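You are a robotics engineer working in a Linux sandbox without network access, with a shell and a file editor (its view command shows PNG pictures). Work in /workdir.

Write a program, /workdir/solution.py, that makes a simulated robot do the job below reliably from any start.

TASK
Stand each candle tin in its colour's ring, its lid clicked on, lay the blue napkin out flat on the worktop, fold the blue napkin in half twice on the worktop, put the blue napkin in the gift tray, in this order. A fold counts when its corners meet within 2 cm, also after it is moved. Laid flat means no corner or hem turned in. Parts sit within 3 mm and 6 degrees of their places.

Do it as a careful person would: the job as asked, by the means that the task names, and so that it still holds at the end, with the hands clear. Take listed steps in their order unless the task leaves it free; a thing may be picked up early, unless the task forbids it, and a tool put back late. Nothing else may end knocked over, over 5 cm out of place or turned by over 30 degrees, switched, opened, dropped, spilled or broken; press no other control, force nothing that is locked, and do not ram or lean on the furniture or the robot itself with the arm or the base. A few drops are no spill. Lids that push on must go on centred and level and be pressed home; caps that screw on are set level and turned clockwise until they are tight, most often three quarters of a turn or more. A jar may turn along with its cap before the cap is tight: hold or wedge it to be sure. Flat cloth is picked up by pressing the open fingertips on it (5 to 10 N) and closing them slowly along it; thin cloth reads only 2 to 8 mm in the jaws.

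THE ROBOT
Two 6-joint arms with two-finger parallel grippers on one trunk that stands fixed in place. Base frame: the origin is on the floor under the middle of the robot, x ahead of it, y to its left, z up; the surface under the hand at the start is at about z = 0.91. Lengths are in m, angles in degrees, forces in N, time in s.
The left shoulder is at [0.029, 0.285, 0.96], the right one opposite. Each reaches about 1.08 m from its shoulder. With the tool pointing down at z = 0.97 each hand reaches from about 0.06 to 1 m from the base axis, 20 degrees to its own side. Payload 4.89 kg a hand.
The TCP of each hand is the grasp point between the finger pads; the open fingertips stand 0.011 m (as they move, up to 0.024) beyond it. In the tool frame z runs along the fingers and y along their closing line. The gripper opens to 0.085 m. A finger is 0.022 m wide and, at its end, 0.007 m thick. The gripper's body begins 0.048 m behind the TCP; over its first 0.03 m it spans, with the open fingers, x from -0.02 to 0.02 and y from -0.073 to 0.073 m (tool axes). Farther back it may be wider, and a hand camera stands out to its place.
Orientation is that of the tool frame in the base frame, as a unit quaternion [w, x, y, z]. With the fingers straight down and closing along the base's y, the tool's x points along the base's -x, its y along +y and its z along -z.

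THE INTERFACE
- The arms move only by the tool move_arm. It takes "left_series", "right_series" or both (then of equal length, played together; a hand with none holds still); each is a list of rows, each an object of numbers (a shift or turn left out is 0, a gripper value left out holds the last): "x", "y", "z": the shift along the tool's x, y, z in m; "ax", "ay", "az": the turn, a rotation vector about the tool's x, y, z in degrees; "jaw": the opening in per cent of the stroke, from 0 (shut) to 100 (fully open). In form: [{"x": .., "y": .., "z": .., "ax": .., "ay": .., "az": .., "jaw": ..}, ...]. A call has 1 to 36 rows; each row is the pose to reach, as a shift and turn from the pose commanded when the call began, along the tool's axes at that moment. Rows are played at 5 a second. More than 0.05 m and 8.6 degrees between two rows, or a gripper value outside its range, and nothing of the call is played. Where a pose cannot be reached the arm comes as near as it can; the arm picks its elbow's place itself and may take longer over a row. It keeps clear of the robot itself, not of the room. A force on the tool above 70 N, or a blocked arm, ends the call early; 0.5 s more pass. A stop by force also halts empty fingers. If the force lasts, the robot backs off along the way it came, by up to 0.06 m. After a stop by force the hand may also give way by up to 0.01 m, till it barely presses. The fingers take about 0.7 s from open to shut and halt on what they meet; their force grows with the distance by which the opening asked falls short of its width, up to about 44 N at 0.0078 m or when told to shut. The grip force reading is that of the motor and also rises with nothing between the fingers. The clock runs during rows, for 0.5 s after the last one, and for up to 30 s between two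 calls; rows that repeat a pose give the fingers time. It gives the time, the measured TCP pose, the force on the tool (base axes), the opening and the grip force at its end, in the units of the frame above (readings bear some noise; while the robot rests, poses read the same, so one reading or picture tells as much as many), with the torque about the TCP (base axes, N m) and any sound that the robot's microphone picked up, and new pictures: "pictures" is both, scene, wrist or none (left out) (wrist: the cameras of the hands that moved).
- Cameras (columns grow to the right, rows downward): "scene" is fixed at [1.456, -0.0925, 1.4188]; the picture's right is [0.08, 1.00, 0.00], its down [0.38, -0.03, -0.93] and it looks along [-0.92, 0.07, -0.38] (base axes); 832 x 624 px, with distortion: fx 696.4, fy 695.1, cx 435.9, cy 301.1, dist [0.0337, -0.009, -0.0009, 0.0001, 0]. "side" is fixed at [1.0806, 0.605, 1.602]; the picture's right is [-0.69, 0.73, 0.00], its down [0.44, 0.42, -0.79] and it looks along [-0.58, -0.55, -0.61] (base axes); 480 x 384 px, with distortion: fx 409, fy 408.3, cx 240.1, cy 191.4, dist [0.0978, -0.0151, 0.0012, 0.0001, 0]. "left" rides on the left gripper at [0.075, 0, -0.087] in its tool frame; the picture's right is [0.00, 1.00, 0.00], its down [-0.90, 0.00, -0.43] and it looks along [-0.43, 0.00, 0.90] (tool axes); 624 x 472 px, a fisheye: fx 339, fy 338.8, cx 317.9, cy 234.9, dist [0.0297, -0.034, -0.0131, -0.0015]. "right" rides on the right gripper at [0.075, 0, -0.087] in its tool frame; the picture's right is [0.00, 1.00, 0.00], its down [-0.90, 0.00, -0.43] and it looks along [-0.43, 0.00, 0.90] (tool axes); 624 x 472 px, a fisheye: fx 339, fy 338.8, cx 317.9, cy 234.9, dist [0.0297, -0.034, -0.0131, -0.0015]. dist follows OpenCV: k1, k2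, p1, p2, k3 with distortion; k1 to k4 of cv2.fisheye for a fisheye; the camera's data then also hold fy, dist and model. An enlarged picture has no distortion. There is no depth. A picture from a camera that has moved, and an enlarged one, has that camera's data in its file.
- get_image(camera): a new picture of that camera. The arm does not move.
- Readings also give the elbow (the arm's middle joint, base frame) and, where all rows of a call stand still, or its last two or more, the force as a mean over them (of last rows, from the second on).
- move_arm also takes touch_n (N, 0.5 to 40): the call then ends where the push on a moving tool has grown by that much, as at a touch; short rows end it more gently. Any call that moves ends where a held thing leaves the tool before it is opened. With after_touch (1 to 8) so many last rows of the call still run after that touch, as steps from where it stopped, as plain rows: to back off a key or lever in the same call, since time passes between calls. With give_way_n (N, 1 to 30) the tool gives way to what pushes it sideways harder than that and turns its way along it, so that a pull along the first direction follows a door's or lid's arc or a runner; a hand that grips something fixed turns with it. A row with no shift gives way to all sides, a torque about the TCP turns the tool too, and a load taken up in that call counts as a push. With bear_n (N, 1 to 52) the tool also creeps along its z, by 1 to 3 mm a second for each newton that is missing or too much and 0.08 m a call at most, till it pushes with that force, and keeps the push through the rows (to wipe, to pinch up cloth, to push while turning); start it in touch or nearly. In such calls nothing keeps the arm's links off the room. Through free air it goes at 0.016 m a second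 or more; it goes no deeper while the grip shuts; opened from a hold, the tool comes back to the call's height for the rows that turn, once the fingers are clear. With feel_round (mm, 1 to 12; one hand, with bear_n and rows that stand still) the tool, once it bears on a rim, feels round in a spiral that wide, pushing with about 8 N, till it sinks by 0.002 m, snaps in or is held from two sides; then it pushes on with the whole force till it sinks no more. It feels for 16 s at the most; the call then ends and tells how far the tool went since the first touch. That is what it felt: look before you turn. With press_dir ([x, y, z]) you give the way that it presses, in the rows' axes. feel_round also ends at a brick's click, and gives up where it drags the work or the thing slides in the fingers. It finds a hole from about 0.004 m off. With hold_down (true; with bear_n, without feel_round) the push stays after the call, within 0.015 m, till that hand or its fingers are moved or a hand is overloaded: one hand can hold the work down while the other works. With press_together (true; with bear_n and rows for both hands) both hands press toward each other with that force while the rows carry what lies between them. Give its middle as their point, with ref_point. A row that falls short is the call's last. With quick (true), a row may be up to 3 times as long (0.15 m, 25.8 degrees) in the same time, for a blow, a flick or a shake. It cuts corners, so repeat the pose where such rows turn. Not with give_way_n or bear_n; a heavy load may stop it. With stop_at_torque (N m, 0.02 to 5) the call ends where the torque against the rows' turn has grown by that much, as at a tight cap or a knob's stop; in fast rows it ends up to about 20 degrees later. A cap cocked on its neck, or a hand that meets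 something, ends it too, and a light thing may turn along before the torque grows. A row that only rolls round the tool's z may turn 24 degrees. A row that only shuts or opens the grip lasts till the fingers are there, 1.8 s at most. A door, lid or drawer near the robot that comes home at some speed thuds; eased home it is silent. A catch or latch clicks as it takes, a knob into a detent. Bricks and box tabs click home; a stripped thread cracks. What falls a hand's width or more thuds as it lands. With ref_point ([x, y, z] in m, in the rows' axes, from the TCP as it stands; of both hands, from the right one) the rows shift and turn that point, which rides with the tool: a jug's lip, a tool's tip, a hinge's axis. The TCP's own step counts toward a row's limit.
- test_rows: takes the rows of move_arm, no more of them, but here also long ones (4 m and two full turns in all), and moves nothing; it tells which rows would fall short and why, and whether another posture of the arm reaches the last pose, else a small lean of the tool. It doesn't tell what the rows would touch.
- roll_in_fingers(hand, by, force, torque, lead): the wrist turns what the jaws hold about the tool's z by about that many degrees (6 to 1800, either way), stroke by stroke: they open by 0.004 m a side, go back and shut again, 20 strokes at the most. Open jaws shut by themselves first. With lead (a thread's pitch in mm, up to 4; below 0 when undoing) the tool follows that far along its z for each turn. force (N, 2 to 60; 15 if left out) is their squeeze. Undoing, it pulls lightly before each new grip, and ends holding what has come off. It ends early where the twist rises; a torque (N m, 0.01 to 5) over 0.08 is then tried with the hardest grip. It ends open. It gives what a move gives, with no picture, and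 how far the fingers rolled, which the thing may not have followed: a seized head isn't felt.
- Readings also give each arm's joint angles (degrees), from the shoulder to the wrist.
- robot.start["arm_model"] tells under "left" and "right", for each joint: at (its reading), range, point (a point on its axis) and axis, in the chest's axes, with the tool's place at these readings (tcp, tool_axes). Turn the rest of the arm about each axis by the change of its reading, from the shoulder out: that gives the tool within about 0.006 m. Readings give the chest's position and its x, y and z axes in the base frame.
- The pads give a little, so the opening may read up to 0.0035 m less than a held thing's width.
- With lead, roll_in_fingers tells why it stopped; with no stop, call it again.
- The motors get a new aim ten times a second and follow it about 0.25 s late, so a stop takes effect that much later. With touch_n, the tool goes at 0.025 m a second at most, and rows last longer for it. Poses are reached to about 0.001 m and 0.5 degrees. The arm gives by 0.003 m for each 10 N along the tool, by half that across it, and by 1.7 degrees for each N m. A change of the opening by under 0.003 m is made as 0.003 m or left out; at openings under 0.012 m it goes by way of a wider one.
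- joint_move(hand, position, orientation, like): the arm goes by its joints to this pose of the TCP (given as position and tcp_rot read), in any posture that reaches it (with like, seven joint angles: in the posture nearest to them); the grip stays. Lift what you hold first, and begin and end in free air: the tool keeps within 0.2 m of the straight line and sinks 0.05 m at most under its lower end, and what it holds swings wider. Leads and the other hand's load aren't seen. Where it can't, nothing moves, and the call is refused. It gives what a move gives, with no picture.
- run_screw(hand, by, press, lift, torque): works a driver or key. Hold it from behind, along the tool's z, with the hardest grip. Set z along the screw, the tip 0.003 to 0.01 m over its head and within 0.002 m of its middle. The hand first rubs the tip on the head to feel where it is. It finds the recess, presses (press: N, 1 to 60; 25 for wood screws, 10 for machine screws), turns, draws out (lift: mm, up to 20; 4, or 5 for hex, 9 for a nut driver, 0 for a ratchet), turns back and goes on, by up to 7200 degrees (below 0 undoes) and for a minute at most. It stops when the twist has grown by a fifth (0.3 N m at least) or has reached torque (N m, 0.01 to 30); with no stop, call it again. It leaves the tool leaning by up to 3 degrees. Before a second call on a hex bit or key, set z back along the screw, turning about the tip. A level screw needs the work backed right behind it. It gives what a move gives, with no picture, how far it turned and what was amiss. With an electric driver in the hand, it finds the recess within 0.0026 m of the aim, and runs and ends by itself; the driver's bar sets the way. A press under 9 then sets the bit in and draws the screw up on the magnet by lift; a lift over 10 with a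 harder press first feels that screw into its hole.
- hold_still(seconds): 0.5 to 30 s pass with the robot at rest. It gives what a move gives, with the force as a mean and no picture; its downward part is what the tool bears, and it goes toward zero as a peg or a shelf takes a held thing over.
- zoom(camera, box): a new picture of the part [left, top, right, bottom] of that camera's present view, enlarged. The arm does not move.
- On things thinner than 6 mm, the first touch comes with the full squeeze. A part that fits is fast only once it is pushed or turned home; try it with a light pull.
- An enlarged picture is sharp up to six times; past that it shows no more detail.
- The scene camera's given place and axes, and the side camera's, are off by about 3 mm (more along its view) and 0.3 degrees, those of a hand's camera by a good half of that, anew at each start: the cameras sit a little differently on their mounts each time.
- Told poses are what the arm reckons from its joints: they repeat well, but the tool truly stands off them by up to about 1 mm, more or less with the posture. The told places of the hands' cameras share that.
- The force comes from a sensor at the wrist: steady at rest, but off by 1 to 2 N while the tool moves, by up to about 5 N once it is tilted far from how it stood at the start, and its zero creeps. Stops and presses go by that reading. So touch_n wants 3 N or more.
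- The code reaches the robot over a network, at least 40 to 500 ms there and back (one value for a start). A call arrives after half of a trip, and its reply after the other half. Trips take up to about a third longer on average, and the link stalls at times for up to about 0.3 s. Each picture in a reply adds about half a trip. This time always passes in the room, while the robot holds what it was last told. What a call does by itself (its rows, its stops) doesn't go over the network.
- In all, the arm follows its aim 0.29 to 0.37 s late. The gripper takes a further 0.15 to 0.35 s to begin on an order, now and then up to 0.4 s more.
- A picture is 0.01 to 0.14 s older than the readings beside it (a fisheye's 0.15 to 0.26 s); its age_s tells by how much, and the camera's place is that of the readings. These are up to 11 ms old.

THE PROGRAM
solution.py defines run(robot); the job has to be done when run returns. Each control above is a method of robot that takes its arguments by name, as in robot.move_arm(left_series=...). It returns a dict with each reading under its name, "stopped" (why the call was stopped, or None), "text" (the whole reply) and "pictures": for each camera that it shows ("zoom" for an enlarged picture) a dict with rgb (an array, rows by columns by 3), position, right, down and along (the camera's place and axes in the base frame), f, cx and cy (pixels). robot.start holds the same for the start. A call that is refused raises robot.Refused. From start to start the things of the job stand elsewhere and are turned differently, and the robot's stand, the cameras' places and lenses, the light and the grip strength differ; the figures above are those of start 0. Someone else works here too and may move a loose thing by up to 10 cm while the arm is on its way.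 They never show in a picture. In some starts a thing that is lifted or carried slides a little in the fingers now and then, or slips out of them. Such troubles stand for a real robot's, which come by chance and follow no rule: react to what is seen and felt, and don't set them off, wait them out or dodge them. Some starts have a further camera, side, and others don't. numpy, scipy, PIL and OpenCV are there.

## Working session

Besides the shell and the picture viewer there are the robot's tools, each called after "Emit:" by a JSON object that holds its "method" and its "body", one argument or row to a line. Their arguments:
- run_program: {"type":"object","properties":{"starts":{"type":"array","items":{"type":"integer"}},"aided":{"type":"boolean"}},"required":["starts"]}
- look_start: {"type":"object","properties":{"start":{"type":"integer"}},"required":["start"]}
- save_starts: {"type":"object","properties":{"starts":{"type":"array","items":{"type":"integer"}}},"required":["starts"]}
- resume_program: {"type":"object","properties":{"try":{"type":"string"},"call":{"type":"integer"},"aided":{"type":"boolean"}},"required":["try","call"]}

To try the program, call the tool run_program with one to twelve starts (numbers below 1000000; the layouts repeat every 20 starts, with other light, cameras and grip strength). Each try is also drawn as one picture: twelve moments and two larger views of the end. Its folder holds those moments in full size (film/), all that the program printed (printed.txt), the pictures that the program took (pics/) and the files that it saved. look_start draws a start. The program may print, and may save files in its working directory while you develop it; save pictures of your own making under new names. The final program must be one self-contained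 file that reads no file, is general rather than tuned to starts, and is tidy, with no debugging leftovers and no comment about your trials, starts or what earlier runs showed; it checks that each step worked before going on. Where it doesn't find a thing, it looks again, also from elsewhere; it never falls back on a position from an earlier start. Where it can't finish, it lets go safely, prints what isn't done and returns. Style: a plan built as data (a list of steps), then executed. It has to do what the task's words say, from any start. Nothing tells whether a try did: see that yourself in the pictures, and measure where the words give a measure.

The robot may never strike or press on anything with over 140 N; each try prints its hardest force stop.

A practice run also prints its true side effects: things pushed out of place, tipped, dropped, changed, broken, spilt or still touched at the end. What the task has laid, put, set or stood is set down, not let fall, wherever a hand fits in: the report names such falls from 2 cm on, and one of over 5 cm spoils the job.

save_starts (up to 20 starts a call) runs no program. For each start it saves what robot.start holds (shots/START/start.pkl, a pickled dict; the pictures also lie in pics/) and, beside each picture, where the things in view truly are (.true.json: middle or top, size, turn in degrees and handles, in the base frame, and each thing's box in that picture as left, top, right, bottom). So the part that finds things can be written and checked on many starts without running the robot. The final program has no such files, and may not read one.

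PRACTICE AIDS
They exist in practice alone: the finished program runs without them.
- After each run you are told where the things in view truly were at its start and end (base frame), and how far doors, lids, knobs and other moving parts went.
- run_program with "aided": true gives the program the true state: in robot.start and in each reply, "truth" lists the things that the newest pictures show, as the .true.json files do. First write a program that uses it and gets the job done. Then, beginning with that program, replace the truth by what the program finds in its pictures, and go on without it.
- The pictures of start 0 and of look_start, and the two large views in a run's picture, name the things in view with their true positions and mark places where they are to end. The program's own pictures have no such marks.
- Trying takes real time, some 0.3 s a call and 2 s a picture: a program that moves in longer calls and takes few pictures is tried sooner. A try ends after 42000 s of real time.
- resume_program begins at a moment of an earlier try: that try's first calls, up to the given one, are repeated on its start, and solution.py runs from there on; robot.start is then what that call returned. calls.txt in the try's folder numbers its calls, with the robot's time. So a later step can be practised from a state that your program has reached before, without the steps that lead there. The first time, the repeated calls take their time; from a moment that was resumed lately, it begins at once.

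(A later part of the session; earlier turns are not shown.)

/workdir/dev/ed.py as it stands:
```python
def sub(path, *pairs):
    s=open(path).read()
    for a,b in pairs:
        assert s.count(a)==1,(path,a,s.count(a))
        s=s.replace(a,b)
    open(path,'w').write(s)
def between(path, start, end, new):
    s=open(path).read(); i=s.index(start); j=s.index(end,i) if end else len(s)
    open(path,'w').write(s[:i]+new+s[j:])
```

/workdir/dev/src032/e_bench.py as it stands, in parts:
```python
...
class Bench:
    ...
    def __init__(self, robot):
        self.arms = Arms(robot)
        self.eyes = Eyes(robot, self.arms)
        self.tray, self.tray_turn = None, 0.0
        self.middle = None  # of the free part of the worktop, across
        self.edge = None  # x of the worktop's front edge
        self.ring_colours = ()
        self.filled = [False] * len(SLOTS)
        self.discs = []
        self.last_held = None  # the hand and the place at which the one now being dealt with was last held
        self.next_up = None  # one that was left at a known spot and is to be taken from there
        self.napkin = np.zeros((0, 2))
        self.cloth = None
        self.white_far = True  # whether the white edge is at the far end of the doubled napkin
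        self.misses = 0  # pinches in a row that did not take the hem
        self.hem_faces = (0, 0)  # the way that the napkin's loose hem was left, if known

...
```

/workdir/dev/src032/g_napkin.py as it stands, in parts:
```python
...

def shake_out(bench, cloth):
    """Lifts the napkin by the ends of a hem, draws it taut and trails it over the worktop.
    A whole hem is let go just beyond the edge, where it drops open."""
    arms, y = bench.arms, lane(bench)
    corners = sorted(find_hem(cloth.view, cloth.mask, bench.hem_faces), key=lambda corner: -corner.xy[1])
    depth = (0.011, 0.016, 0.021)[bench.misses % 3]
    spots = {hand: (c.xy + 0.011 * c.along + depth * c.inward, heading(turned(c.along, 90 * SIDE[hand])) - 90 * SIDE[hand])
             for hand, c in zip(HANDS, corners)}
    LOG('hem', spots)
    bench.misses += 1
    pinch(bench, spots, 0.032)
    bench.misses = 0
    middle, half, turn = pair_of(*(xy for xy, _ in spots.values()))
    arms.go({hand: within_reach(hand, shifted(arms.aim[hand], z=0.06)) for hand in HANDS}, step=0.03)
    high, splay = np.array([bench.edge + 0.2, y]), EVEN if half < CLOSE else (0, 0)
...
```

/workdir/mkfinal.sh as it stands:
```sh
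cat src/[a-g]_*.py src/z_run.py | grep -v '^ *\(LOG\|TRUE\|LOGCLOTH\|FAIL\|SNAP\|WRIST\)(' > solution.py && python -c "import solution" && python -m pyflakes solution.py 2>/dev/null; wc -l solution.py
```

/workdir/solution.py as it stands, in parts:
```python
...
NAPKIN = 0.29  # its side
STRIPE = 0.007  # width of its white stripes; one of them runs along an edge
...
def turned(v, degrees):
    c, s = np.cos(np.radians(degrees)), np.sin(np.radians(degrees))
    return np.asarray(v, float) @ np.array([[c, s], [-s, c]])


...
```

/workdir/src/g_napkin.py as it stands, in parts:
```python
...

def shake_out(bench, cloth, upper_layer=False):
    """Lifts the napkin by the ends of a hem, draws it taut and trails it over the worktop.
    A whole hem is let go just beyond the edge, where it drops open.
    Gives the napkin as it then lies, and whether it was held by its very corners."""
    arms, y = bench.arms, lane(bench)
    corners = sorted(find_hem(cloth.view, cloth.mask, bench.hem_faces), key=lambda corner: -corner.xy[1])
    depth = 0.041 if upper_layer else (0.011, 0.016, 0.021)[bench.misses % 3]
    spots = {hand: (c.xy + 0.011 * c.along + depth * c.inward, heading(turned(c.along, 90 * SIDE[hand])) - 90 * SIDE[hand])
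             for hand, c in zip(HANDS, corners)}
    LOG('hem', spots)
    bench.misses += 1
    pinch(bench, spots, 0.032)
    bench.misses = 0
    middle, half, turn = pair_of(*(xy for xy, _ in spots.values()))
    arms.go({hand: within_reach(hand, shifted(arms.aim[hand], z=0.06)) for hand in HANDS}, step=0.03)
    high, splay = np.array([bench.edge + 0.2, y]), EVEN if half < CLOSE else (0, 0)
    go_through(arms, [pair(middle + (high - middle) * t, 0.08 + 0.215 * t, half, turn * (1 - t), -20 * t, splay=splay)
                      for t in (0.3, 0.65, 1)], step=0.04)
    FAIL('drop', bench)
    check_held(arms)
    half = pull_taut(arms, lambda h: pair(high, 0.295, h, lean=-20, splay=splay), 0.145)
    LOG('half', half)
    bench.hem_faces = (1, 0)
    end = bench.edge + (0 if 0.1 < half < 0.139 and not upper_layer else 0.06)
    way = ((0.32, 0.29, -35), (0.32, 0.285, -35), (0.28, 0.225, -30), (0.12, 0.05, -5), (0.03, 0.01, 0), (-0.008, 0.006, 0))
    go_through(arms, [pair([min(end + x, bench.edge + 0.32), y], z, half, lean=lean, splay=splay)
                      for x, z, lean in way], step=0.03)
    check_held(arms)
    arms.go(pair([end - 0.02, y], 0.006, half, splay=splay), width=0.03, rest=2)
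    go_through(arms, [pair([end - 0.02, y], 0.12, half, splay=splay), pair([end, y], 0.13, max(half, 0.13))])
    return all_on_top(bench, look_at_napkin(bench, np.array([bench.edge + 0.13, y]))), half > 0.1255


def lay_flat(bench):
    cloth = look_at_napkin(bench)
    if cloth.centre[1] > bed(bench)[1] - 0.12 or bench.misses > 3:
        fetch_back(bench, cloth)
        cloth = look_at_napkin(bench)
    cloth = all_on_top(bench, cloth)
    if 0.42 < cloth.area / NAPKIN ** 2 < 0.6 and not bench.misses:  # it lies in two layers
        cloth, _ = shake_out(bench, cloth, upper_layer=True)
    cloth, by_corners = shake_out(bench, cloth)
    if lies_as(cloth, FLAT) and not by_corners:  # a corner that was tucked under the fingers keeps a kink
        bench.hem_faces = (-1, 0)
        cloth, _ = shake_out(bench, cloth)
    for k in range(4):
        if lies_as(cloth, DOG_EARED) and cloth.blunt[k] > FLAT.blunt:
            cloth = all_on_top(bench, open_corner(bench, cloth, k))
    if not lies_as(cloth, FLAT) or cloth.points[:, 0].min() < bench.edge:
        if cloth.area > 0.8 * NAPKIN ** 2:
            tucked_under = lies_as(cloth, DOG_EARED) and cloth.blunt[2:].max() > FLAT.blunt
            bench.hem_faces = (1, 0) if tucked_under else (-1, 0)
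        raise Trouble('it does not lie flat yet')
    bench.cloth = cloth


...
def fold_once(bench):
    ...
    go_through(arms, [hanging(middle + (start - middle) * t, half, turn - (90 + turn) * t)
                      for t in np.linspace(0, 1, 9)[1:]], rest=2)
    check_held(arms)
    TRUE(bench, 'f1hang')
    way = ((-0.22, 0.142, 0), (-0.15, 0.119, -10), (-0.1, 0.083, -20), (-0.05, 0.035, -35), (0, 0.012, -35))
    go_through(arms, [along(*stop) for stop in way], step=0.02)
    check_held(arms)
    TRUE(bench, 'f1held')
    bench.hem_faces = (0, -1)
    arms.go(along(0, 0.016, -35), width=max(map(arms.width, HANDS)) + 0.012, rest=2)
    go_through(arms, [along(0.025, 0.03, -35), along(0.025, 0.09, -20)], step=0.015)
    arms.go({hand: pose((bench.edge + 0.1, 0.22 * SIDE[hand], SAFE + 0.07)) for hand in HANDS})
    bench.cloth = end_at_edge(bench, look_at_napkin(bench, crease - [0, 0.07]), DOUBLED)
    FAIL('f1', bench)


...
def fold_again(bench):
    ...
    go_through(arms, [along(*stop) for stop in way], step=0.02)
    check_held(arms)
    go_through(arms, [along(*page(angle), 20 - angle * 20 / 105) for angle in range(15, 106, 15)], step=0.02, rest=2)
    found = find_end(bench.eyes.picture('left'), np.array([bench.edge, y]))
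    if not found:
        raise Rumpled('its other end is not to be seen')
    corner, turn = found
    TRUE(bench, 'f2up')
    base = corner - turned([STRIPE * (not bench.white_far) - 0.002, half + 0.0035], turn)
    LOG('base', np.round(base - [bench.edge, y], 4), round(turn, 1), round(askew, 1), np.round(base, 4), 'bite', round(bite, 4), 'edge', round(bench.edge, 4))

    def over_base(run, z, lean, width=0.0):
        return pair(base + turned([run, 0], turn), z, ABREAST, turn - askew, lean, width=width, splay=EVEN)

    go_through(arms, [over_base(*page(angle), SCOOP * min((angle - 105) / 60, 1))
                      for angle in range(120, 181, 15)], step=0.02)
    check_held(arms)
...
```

```bash
cd /workdir && cat > /tmp/e.py <<'EOF'
import sys; sys.path.insert(0,'dev')
from ed import sub
sub('src/g_napkin.py',
('''def shake_out(bench, cloth, upper_layer=False):
    """Lifts the napkin by the ends of a hem, draws it taut and trails it over the worktop.
    A whole hem is let go just beyond the edge, where it drops open.
''','''def shake_out(bench, cloth):
    """Lifts the napkin by the ends of a hem, draws it taut and trails it over the worktop.
    If it is sure to trail at full length, the hem is let go just beyond the edge, where it drops open.
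'''),
("    depth = 0.041 if upper_layer else (0.011, 0.016, 0.021)[bench.misses % 3]\n",
 "    depth = (0.011, 0.016, 0.021)[bench.misses % 3]\n"),
("    end = bench.edge + (0 if 0.1 < half < 0.139 and not upper_layer else 0.06)\n",
 "    hangs_open = 0.1 < half < 0.139 and (cloth.area > 0.7 * NAPKIN ** 2 or not bench.creased)\n"
 "    end = bench.edge + (0 if hangs_open else 0.06)\n"),
('''    if 0.42 < cloth.area / NAPKIN ** 2 < 0.6 and not bench.misses:  # it lies in two layers
        cloth, _ = shake_out(bench, cloth, upper_layer=True)
    cloth, by_corners = shake_out(bench, cloth)
''','''    cloth, by_corners = shake_out(bench, cloth)
'''),
("    bench.hem_faces = (0, -1)\n", "    bench.hem_faces, bench.creased = (0, -1), True\n"),
("turned([STRIPE * (not bench.white_far) - 0.002, half + 0.0035], turn)", "turned([STRIPE * (not bench.white_far), half + 0.0015], turn)"),
)
sub('src/e_bench.py',
("        self.misses = 0  #", "        self.creased = False  # whether the napkin has been folded, and so tends to stay doubled\n        self.misses = 0  #"))
EOF
python /tmp/e.py && ./mkfinal.sh && cp solution.py dev/final_041.py.txt && mkdir -p dev/src041 && cp src/*.py dev/src041/; grep -n 'LOG\|TRUE\|FAIL\|truth' solution.py; sed -n 60,420p solution.py
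```

```text
1505 solution.py
    c, s = np.cos(np.radians(degrees)), np.sin(np.radians(degrees))
    return np.asarray(v, float) @ np.array([[c, s], [-s, c]])


# ---------------------------------------------------------------- pictures

def project(pic, points):
    """Pixel coordinates of base-frame points."""
    d = np.asarray(points, float) - pic['position']
    x, y, z = d @ pic['right'], d @ pic['down'], d @ pic['along']
    if pic.get('model') == 'fisheye':
        k, r = pic['dist'], np.maximum(np.hypot(x, y), 1e-9)
        t = np.minimum(np.arctan2(r, z), 1.25)
        scale = t * (1 + k[0] * t ** 2 + k[1] * t ** 4 + k[2] * t ** 6 + k[3] * t ** 8) / r
    else:
        scale = 1 / np.maximum(z, 1e-6)
    return np.stack([pic['f'] * x * scale + pic['cx'], pic.get('fy', pic['f']) * y * scale + pic['cy']], -1)


def sample(pic, image, points):
    """Values of an image of this picture's size at a two-dimensional array of base-frame points."""
    uv = project(pic, points).astype(np.float32)
    return cv2.remap(image, uv[..., 0], uv[..., 1], cv2.INTER_LINEAR, borderMode=cv2.BORDER_REPLICATE)


class TopView:
    """A picture redrawn on a level plane; rows run along x and columns along y."""

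    def __init__(self, pic, centre, half, z, step=0.001):
        self.step = step
        self.origin = np.asarray(centre[:2], float) - half
        n = np.round(2 * np.broadcast_to(half, 2) / step).astype(int) + 1
        self.xy = self.origin + step * np.stack(np.mgrid[:n[0], :n[1]], -1)
        points = np.dstack([self.xy, np.full(n, z)])
        self.rgb = sample(pic, pic['rgb'], points).astype(np.float32)
        uv = project(pic, points)
        size = np.array(pic['rgb'].shape[1::-1])
        self.seen = np.all((uv > 1) & (uv < size - 2), -1)

    def pixel(self, xy):
        return (np.asarray(xy, float) - self.origin) / self.step

    def value(self, image, xy):
        return ndimage.map_coordinates(image, np.moveaxis(self.pixel(xy), -1, 0), order=1, mode='nearest')

    def roundness(self, radius):
        """For each pixel, how much of a circle of this radius about it lies along an edge (0 to 1)."""
        tone = cv2.GaussianBlur(np.log(self.rgb + 20), (0, 0), 0.001 / self.step)
        gx, gy = (g * (0.001 / self.step) for g in np.gradient(tone, axis=(0, 1)))
        xx, xy, yy = (gx * gx).sum(-1), (gx * gy).sum(-1), (gy * gy).sum(-1)
        weight = self.seen / (xx + yy + 0.025 ** 2)
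        total = np.zeros(xx.shape, np.float32)
        angles = np.linspace(0, 2 * np.pi, 36, endpoint=False)
        for a in angles:
            along = ((xx - yy) * np.cos(2 * a) + 2 * xy * np.sin(2 * a)) * weight
            shift = np.float32([[1, 0, -radius * np.sin(a) / self.step], [0, 1, -radius * np.cos(a) / self.step]])
            total += cv2.warpAffine(along.astype(np.float32), shift, total.shape[::-1])
        return total / len(angles)

    def colours(self, xy, inner, outer):
        r = np.linalg.norm(self.xy - xy[:2], axis=-1)
        return self.rgb[(r >= inner) & (r <= outer)]


def fit_circle(pic, guess, shape, reach=0.007, depth=0.008, hinge=None):
    """Fit a round thing near the guess. Gives the middle of its top (the height follows from its size),
    its tilt about the hinge axis in degrees, and how clearly it stands out (0 to 1)."""
    angles = np.linspace(0, 2 * np.pi, 72, endpoint=False)
    spokes = np.stack([np.cos(angles), np.sin(angles), 0 * angles], -1)
    rim = np.concatenate([spokes * r - [0, 0, drop] for r, drop in shape.edges])
    out = np.tile(spokes, (len(shape.edges), 1))
    ray = guess - pic['position']
    axes = np.array([[1, 0, 0], [0, 1, 0], ray / ray[2]])
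    tone = np.log(pic['rgb'].astype(np.float32) + 20)

    def scorer(width):
        soft = cv2.GaussianBlur(tone, (0, 0), max(0.7 * width * pic['f'] / np.linalg.norm(ray), 0.5))

        def score(shifts, tilt=0.0):
            lean = Rotation.identity() if hinge is None else Rotation.from_rotvec(hinge * tilt, degrees=True)
            points = (guess + np.atleast_2d(shifts) @ axes)[:, None] + lean.apply(rim)
            jump = sample(pic, soft, points + out * width) - sample(pic, soft, points - out * width)
            jump = np.linalg.norm(jump, axis=-1)
            return (jump / (jump + 0.15)).mean(-1)
        return score

    def grid(side, high, step):
        xy, z = np.arange(-side, side + 1e-9, step), np.arange(-high, high + 1e-9, 3 * step)
        return np.array(list(itertools.product(xy, xy, z)))

    coarse, fine = scorer(0.0007), scorer(0.00025)
    wide, close = grid(reach, depth, 0.0007), grid(0.001, 0.006, 0.00025)
    fits = []
    for tilt in (0,) if hinge is None else range(-12, 13, 3):
        shifts = wide[np.argmax(coarse(wide, tilt))] + close
        first = np.append(shifts[np.argmax(fine(shifts, tilt))] * 1000, tilt)
        simplex = first + np.vstack([np.zeros(4), np.diag([0.2, 0.2, 0.6, 1.0])])
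        fits.append(optimize.minimize(lambda v: -fine(v[:3] / 1000, v[3])[0], first, method='Nelder-Mead',
                                      options=dict(initial_simplex=simplex, xatol=0.05, fatol=1e-4)))
    best = min(fits, key=lambda fit: fit.fun)
    shift, tilt = best.x[:3] / 1000, 0.0 if hinge is None else best.x[3]
    beside = np.median(fine(shift + 0.0035 * spokes[::6], tilt))
    return guess + shift @ axes, tilt, float(1 - beside / max(-best.fun, 1e-6))


# ---------------------------------------------------------------- finding things

def tint(pixels):
    """Log ratios red/green and blue/green: they do not depend on how bright the light is."""
    r, g, b = np.median(pixels, 0) + 1
    return np.log([r / g, b / g])


def colour_of(shade):
    """Name of a tint; bare metal counts as pale."""
    red, blue = shade
    tests = {'teal': red < -0.12, 'purple': blue > 0.18, 'orange': blue < -0.5, 'pink': red + 0.6 * blue > 0.09}
    return next((colour for colour, fits in tests.items() if fits), 'pale')


def find_discs(pic, centre, half):
    """The tins and lids in view, each placed as it would be at the height of a tin and of a lid."""
    z = TABLE + (TIN.height + LID.height) / 2
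    view = TopView(pic, centre, half, z)
    score = np.maximum(view.roundness(0.025), view.roundness(0.0265))
    grey = np.log(view.rgb.mean(-1) + 20)
    pattern = np.abs(cv2.GaussianBlur(grey, (0, 0), 1.5) - cv2.GaussianBlur(grey, (0, 0), 4))
    discs = []
    for i, j in sorted(np.argwhere((score > 0.5) & (score == ndimage.maximum_filter(score, 9))),
                       key=lambda ij: -score[tuple(ij)]):
        xy = view.xy[i, j]
        plain = np.median(pattern[np.linalg.norm(view.xy - xy, axis=-1) < 0.016]) < 0.02
        if plain and all(apart(xy, other.seen) > 0.04 for other in discs):
            discs.append(Disc(at(xy, z), pic['position'], tint(view.colours(xy, 0.005, 0.018))))
    return discs


class Disc(namedtuple('Disc', 'seen eye shade')):
    """A round top along the line of sight from the eye through the point where it was seen."""

    def top(self, z):
        """Where it is if it is at this height."""
        ray = self.seen - self.eye
        return self.eye + ray * (z - self.eye[2]) / ray[2]


def disc_at(xy):
    return Disc(at(xy, TABLE), at(xy, TABLE + 1), None)


def find_tipped(pic, centre, half, colour, step, least):
    """A tin of this colour on its side, told by the oblong of its label, which has to stand out by least:
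    the label's middle and the way to the open end, which has a band of bare metal. None if there is no such tin."""
    view = TopView(pic, centre, half, TABLE + 0.045, step)
    tone = np.log(view.rgb + 20)
    shade = tone[..., ::2] - tone[..., 1:2]
    strength = ndimage.median_filter(shade @ unit(COLOURS[colour]), round(0.014 / step))  # without rings and lettering
    napkin = morphed(view, blue(view), cv2.MORPH_DILATE, 0.008) > 0
    strength[napkin] = np.median(strength[~napkin]) if not napkin.all() else 0
    n = round(0.035 / step)
    offsets = step * np.stack(np.mgrid[-n:n + 1, -n:n + 1], -1)

    def mean(angle, middle, size):
        inside = np.all(np.abs(turned(offsets, -angle) - middle) < np.divide(size, 2), -1)
        return cv2.filter2D(strength, -1, inside / inside.sum())

    def contrast(angle):
        around = [mean(angle, (0.014 * way, 0), (0.006, 0.04)) for way in (-1, 1)]
        around += [mean(angle, (0, 0.027 * way), (0.018, 0.006)) for way in (-1, 1)]
        return (mean(angle, (0, 0), (0.019, 0.044)) - np.max(around, 0)) * view.seen

    scores = np.array([contrast(angle) for angle in range(0, 180, 5)])
    k, i, j = np.unravel_index(scores.argmax(), scores.shape)

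    def band(angle, run):
        xy = view.xy[i, j] + turned(np.stack(np.mgrid[0:0.006:0.001, -0.02:0.02:0.001], -1) + [run, 0], angle)
        return np.array([view.value(shade[..., channel], xy).mean(0) for channel in (0, 1)])

    def bareness(angle):
        """How much the band just beside the label differs from what lies beyond the tin."""
        return np.linalg.norm(band(angle, 0.014) - band(angle, 0.027), axis=0).mean()

    return (view.xy[i, j], turned([1, 0], max(5 * k, 5 * k + 180, key=bareness))) if scores.max() > least else None


def find_slots(pic, centre, half, filled, turn):
    """Middle and turn of the pattern of four rings; filled tells which of them hold a tin."""
    views = [TopView(pic, centre, half, z) for z in (RING_TOP, TIN_TOP)]
    maps = [(views[0].roundness(0.030) + views[0].roundness(0.026)) / 2, views[1].roundness(0.026)]
    maps = [ndimage.maximum_filter(m, 3) for m in maps]
    xy, best = views[0].xy[::2, ::2], (0.0, None, None)
    for angle in turn + np.arange(-30, 31, 1.5):
        score = np.mean([views[0].value(maps[full], xy + slot) for full, slot in zip(filled, turned(SLOTS, angle))], 0)
        if score.max() > best[0]:
            best = (score.max(), xy.reshape(-1, 2)[score.argmax()], angle)
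    return best[1:] if best[0] > 0.45 else None


def ring_colours(pic, places):
    """The colour of each ring, as the sharing out of the four colours that fits best."""
    shades = np.array([tint(TopView(pic, xy, 0.04, RING_TOP, 0.0005).colours(xy, 0.027, 0.0293)) for xy in places])
    return max(itertools.permutations(COLOURS), key=lambda order: np.sum(shades * [COLOURS[c] for c in order]))


def find_edge(pic, beyond):
    """x of the worktop's front edge: the longest sharp line across, short of the given point."""
    view = TopView(pic, beyond - [0.05, 0], (0.07, 0.12), TABLE)
    tone = cv2.GaussianBlur(np.log(view.rgb + 20), (0, 0), 1)
    jump = np.median(np.linalg.norm(np.gradient(tone, axis=0), axis=-1) * view.seen, axis=1)
    lines = np.flatnonzero((jump > 0.5 * jump.max()) & (jump == ndimage.maximum_filter1d(jump, 7)))
    return view.xy[lines[-1], 0, 0]


def morphed(view, mask, operation, size):
    n = 2 * int(size / view.step / 2) + 1
    return cv2.morphologyEx(mask, operation, cv2.getStructuringElement(cv2.MORPH_ELLIPSE, (n, n)), borderValue=0)


def blue(view):
    """Mask of the napkin's blue in a top view, with the white stripes between filled in."""
    r, g, b = np.moveaxis(cv2.GaussianBlur(view.rgb, (0, 0), 0.001 / view.step), -1, 0)
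    mask = (((b - r) / (b + r + 10) > 0.06) & (b > 1.02 * g) & (g > r) & view.seen).astype(np.uint8)
    patches, _ = ndimage.label(morphed(view, mask, cv2.MORPH_OPEN, 0.003))
    speck = np.bincount(patches.ravel())[patches] * view.step ** 2 < 0.008 ** 2
    return morphed(view, ((patches > 0) & ~speck).astype(np.uint8), cv2.MORPH_CLOSE, 0.015)


def outline(view, mask):
    """Anticlockwise outline of the largest patch of the mask, or None if it is too small for the napkin."""
    contours, _ = cv2.findContours(mask, cv2.RETR_EXTERNAL, cv2.CHAIN_APPROX_NONE)
    largest = max(contours, key=cv2.contourArea, default=None)
    if largest is None or cv2.contourArea(largest) * view.step ** 2 < 0.006:
        return None
    points = view.xy[largest[:, 0, 1], largest[:, 0, 0]]
    return points if cv2.contourArea(points.astype(np.float32), True) > 0 else points[::-1]


def stripe_field(view, mask):
    """For each pixel the way that the stripes run nearby, as a complex number with twice their angle."""
    tone = cv2.GaussianBlur(np.log((view.rgb[..., 0] + 10) / (view.rgb[..., 2] + 10)), (0, 0), 0.001 / view.step)
    gx, gy = np.gradient(tone)
    inside = cv2.distanceTransform(mask, cv2.DIST_L2, 3) * view.step > 0.004
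    across = (gx + 1j * gy) ** 2 * inside
    sigma = 0.008 / view.step
    return -ndimage.gaussian_filter(across, sigma) / (ndimage.gaussian_filter(np.abs(across), sigma) + 1e-12)


def stripe_turn(view, mask):
    """The way that the stripes run on the whole, in degrees from the base's y."""
    return np.degrees(np.angle(-np.sum(stripe_field(view, mask) * mask))) / 2


# A corner of the napkin, with the ways along its hem and into the cloth.
Corner = namedtuple('Corner', 'xy along inward')


def find_hem(view, mask, facing):
    """The two ends of the longest stretch of the outline that the stripes run into.
    Of two such stretches, the one facing the given way is preferred."""
    points = outline(view, morphed(view, mask, cv2.MORPH_CLOSE, 0.06))
    arc = np.append(0, np.cumsum(np.linalg.norm(np.diff(points, axis=0), axis=1)))
    steps = np.arange(0, arc[-1], 0.002)
    line = np.interp(steps, arc, points @ [1, 1j])
    n, field = len(line), stripe_field(view, mask)

    def chord(back, on):
        way = np.roll(line, -on) - np.roll(line, back)
        return way / np.abs(way)

    def plane(z):
        return np.stack([z.real, z.imag], -1)

    inward = 1j * chord(3, 3)
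    stripes = view.value(field, plane(line + 0.008 * inward))
    crossing = np.append(0, np.cumsum(np.tile((stripes * inward.conj() ** 2).real, 3))) * 0.002
    bend = np.minimum(np.angle(chord(0, 15) / chord(15, 0)), 1.7)
    first, length = np.mgrid[n:2 * n, 35:min(150, int(0.42 * n))]
    last = first + length
    beside = crossing[first] - crossing[first - 15] + crossing[last + 15] - crossing[last]
    score = crossing[last] - crossing[first] - beside + 0.03 * (bend[first % n] + bend[last % n]) + 0.0007 * length
    score += 0.25 * (1j * (line[first % n] - line[last % n]) * complex(*facing).conjugate()).real
    corners = []
    for i, way in ((first.flat[score.argmax()] % n, 1), (last.flat[score.argmax()] % n, -1)):
        ahead, behind = chord(0, 12)[i], -chord(12, 0)[i]
        middle = ahead * np.exp(0.5j * (np.angle(behind / ahead) % (2 * np.pi)))
        near = line[np.arange(i - 6, i + 7) % n]
        tip = near[np.argmin((near / middle).real)]
        corners.append(Corner(*map(plane, (tip, middle * 1j ** (-way / 2), middle * 1j ** (way / 2)))))
    return corners


def sharp_corner(points, before, corner, after):
    """Where the two edges of the outline that run up to a corner would meet."""
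    normals, offsets = [], []
    for neighbour in (before, after):
        way = unit(neighbour - corner + 1e-9)
        run, aside = (points - corner) @ way, (points - corner) @ turned(way, 90)
        edge = points[(run > 0.025) & (run < 0.08) & (np.abs(aside) < 0.025)]
        if len(edge) < 10:
            return corner
        normals.append(np.linalg.svd(edge - edge.mean(0))[2][1])
        offsets.append(normals[-1] @ edge.mean(0))
    meeting = np.linalg.lstsq(normals, offsets, rcond=None)[0]
    return meeting if apart(meeting, corner) < 0.035 else corner


class Cloth:
    """The napkin as seen from above. Its corners are in the order near left, near right, far right, far left."""

    def __init__(self, view, mask, points):
        self.view, self.mask, self.points = view, mask, points
        box = cv2.boxPoints(cv2.minAreaRect(points.astype(np.float32) * 1000)) / 1000
        self.centre = box.mean(0).astype(float)
        self.turn = (heading(box[1] - box[0]) + 45) % 90 - 45
        signs = np.array([[-1, 1], [-1, -1], [1, -1], [1, 1]])
        rough = points[np.argmax(turned(points, -self.turn) @ signs.T, axis=0)]
        self.corners = np.array([sharp_corner(points, rough[k - 1], rough[k], rough[k - 3]) for k in range(4)])
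        self.sides = np.linalg.norm(np.roll(self.corners, -1, axis=0) - self.corners, axis=1)
        self.area = cv2.contourArea(points.astype(np.float32))
        self.heart = view.xy.reshape(-1, 2)[cv2.distanceTransform(mask, cv2.DIST_L2, 3).argmax()]  # well within it
        self.blunt = np.array([apart(self.nearest(corner), corner) for corner in self.corners])
        quad = self.corners.astype(np.float32)
        self.bulge = max(abs(cv2.pointPolygonTest(quad, tuple(map(float, p)), True)) for p in points[::3])

    def nearest(self, xy):
        """The point of the outline next to xy."""
        return self.points[np.argmin(np.linalg.norm(self.points - xy, axis=1))]

    def middle_of(self, side):
        """The middle of the side that runs from this corner to the next."""
        return self.nearest((self.corners[side] + self.corners[side - 3]) / 2)

    def whiteness(self, side):
        """How much less yellow a narrow band just outside this side is than the worktop farther out."""
        a, b = self.corners[side], self.corners[side - 3]
        out = turned(unit(b - a), -90)
        reach, along = (self.points - a) @ out, (self.points - a) @ unit(b - a) / apart(a, b)
        edge = self.points[(np.abs(reach) < 0.02) & (np.abs(along - 0.5) < 0.4)]
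        tone = np.log((self.view.rgb[..., 2] + 10) / (self.view.rgb[..., 0] + 10))
        near, far = (np.median(self.view.value(tone, edge[:, None] + np.linspace(*band, 3)[:, None] * out))
                     for band in ((0.0045, 0.0065), (0.011, 0.015)))
        return near - far


def find_end(pic, guess):
    """The left corner and the turn of the end of the doubled napkin that lies near the guess, or None."""
    view = TopView(pic, guess + [0.01, 0], (0.04, 0.13), TABLE + 0.002)
    mask = blue(view)
    if mask.sum() * view.step ** 2 < 0.003:
        return None
    turn = stripe_turn(view, mask)
    points = turned(view.xy[mask > 0], -turn)
    corner = np.percentile(points[:, 0], 1), np.percentile(points[:, 1], 99.5)
    return turned(corner, turn), turn

# ---------------------------------------------------------------- arms and cameras

DOWN = Rotation.from_quat([0, 1, 0, 0])
STROKE = 0.085
STRAIGHT = 0.81  # the most that upper arm and forearm may span
```

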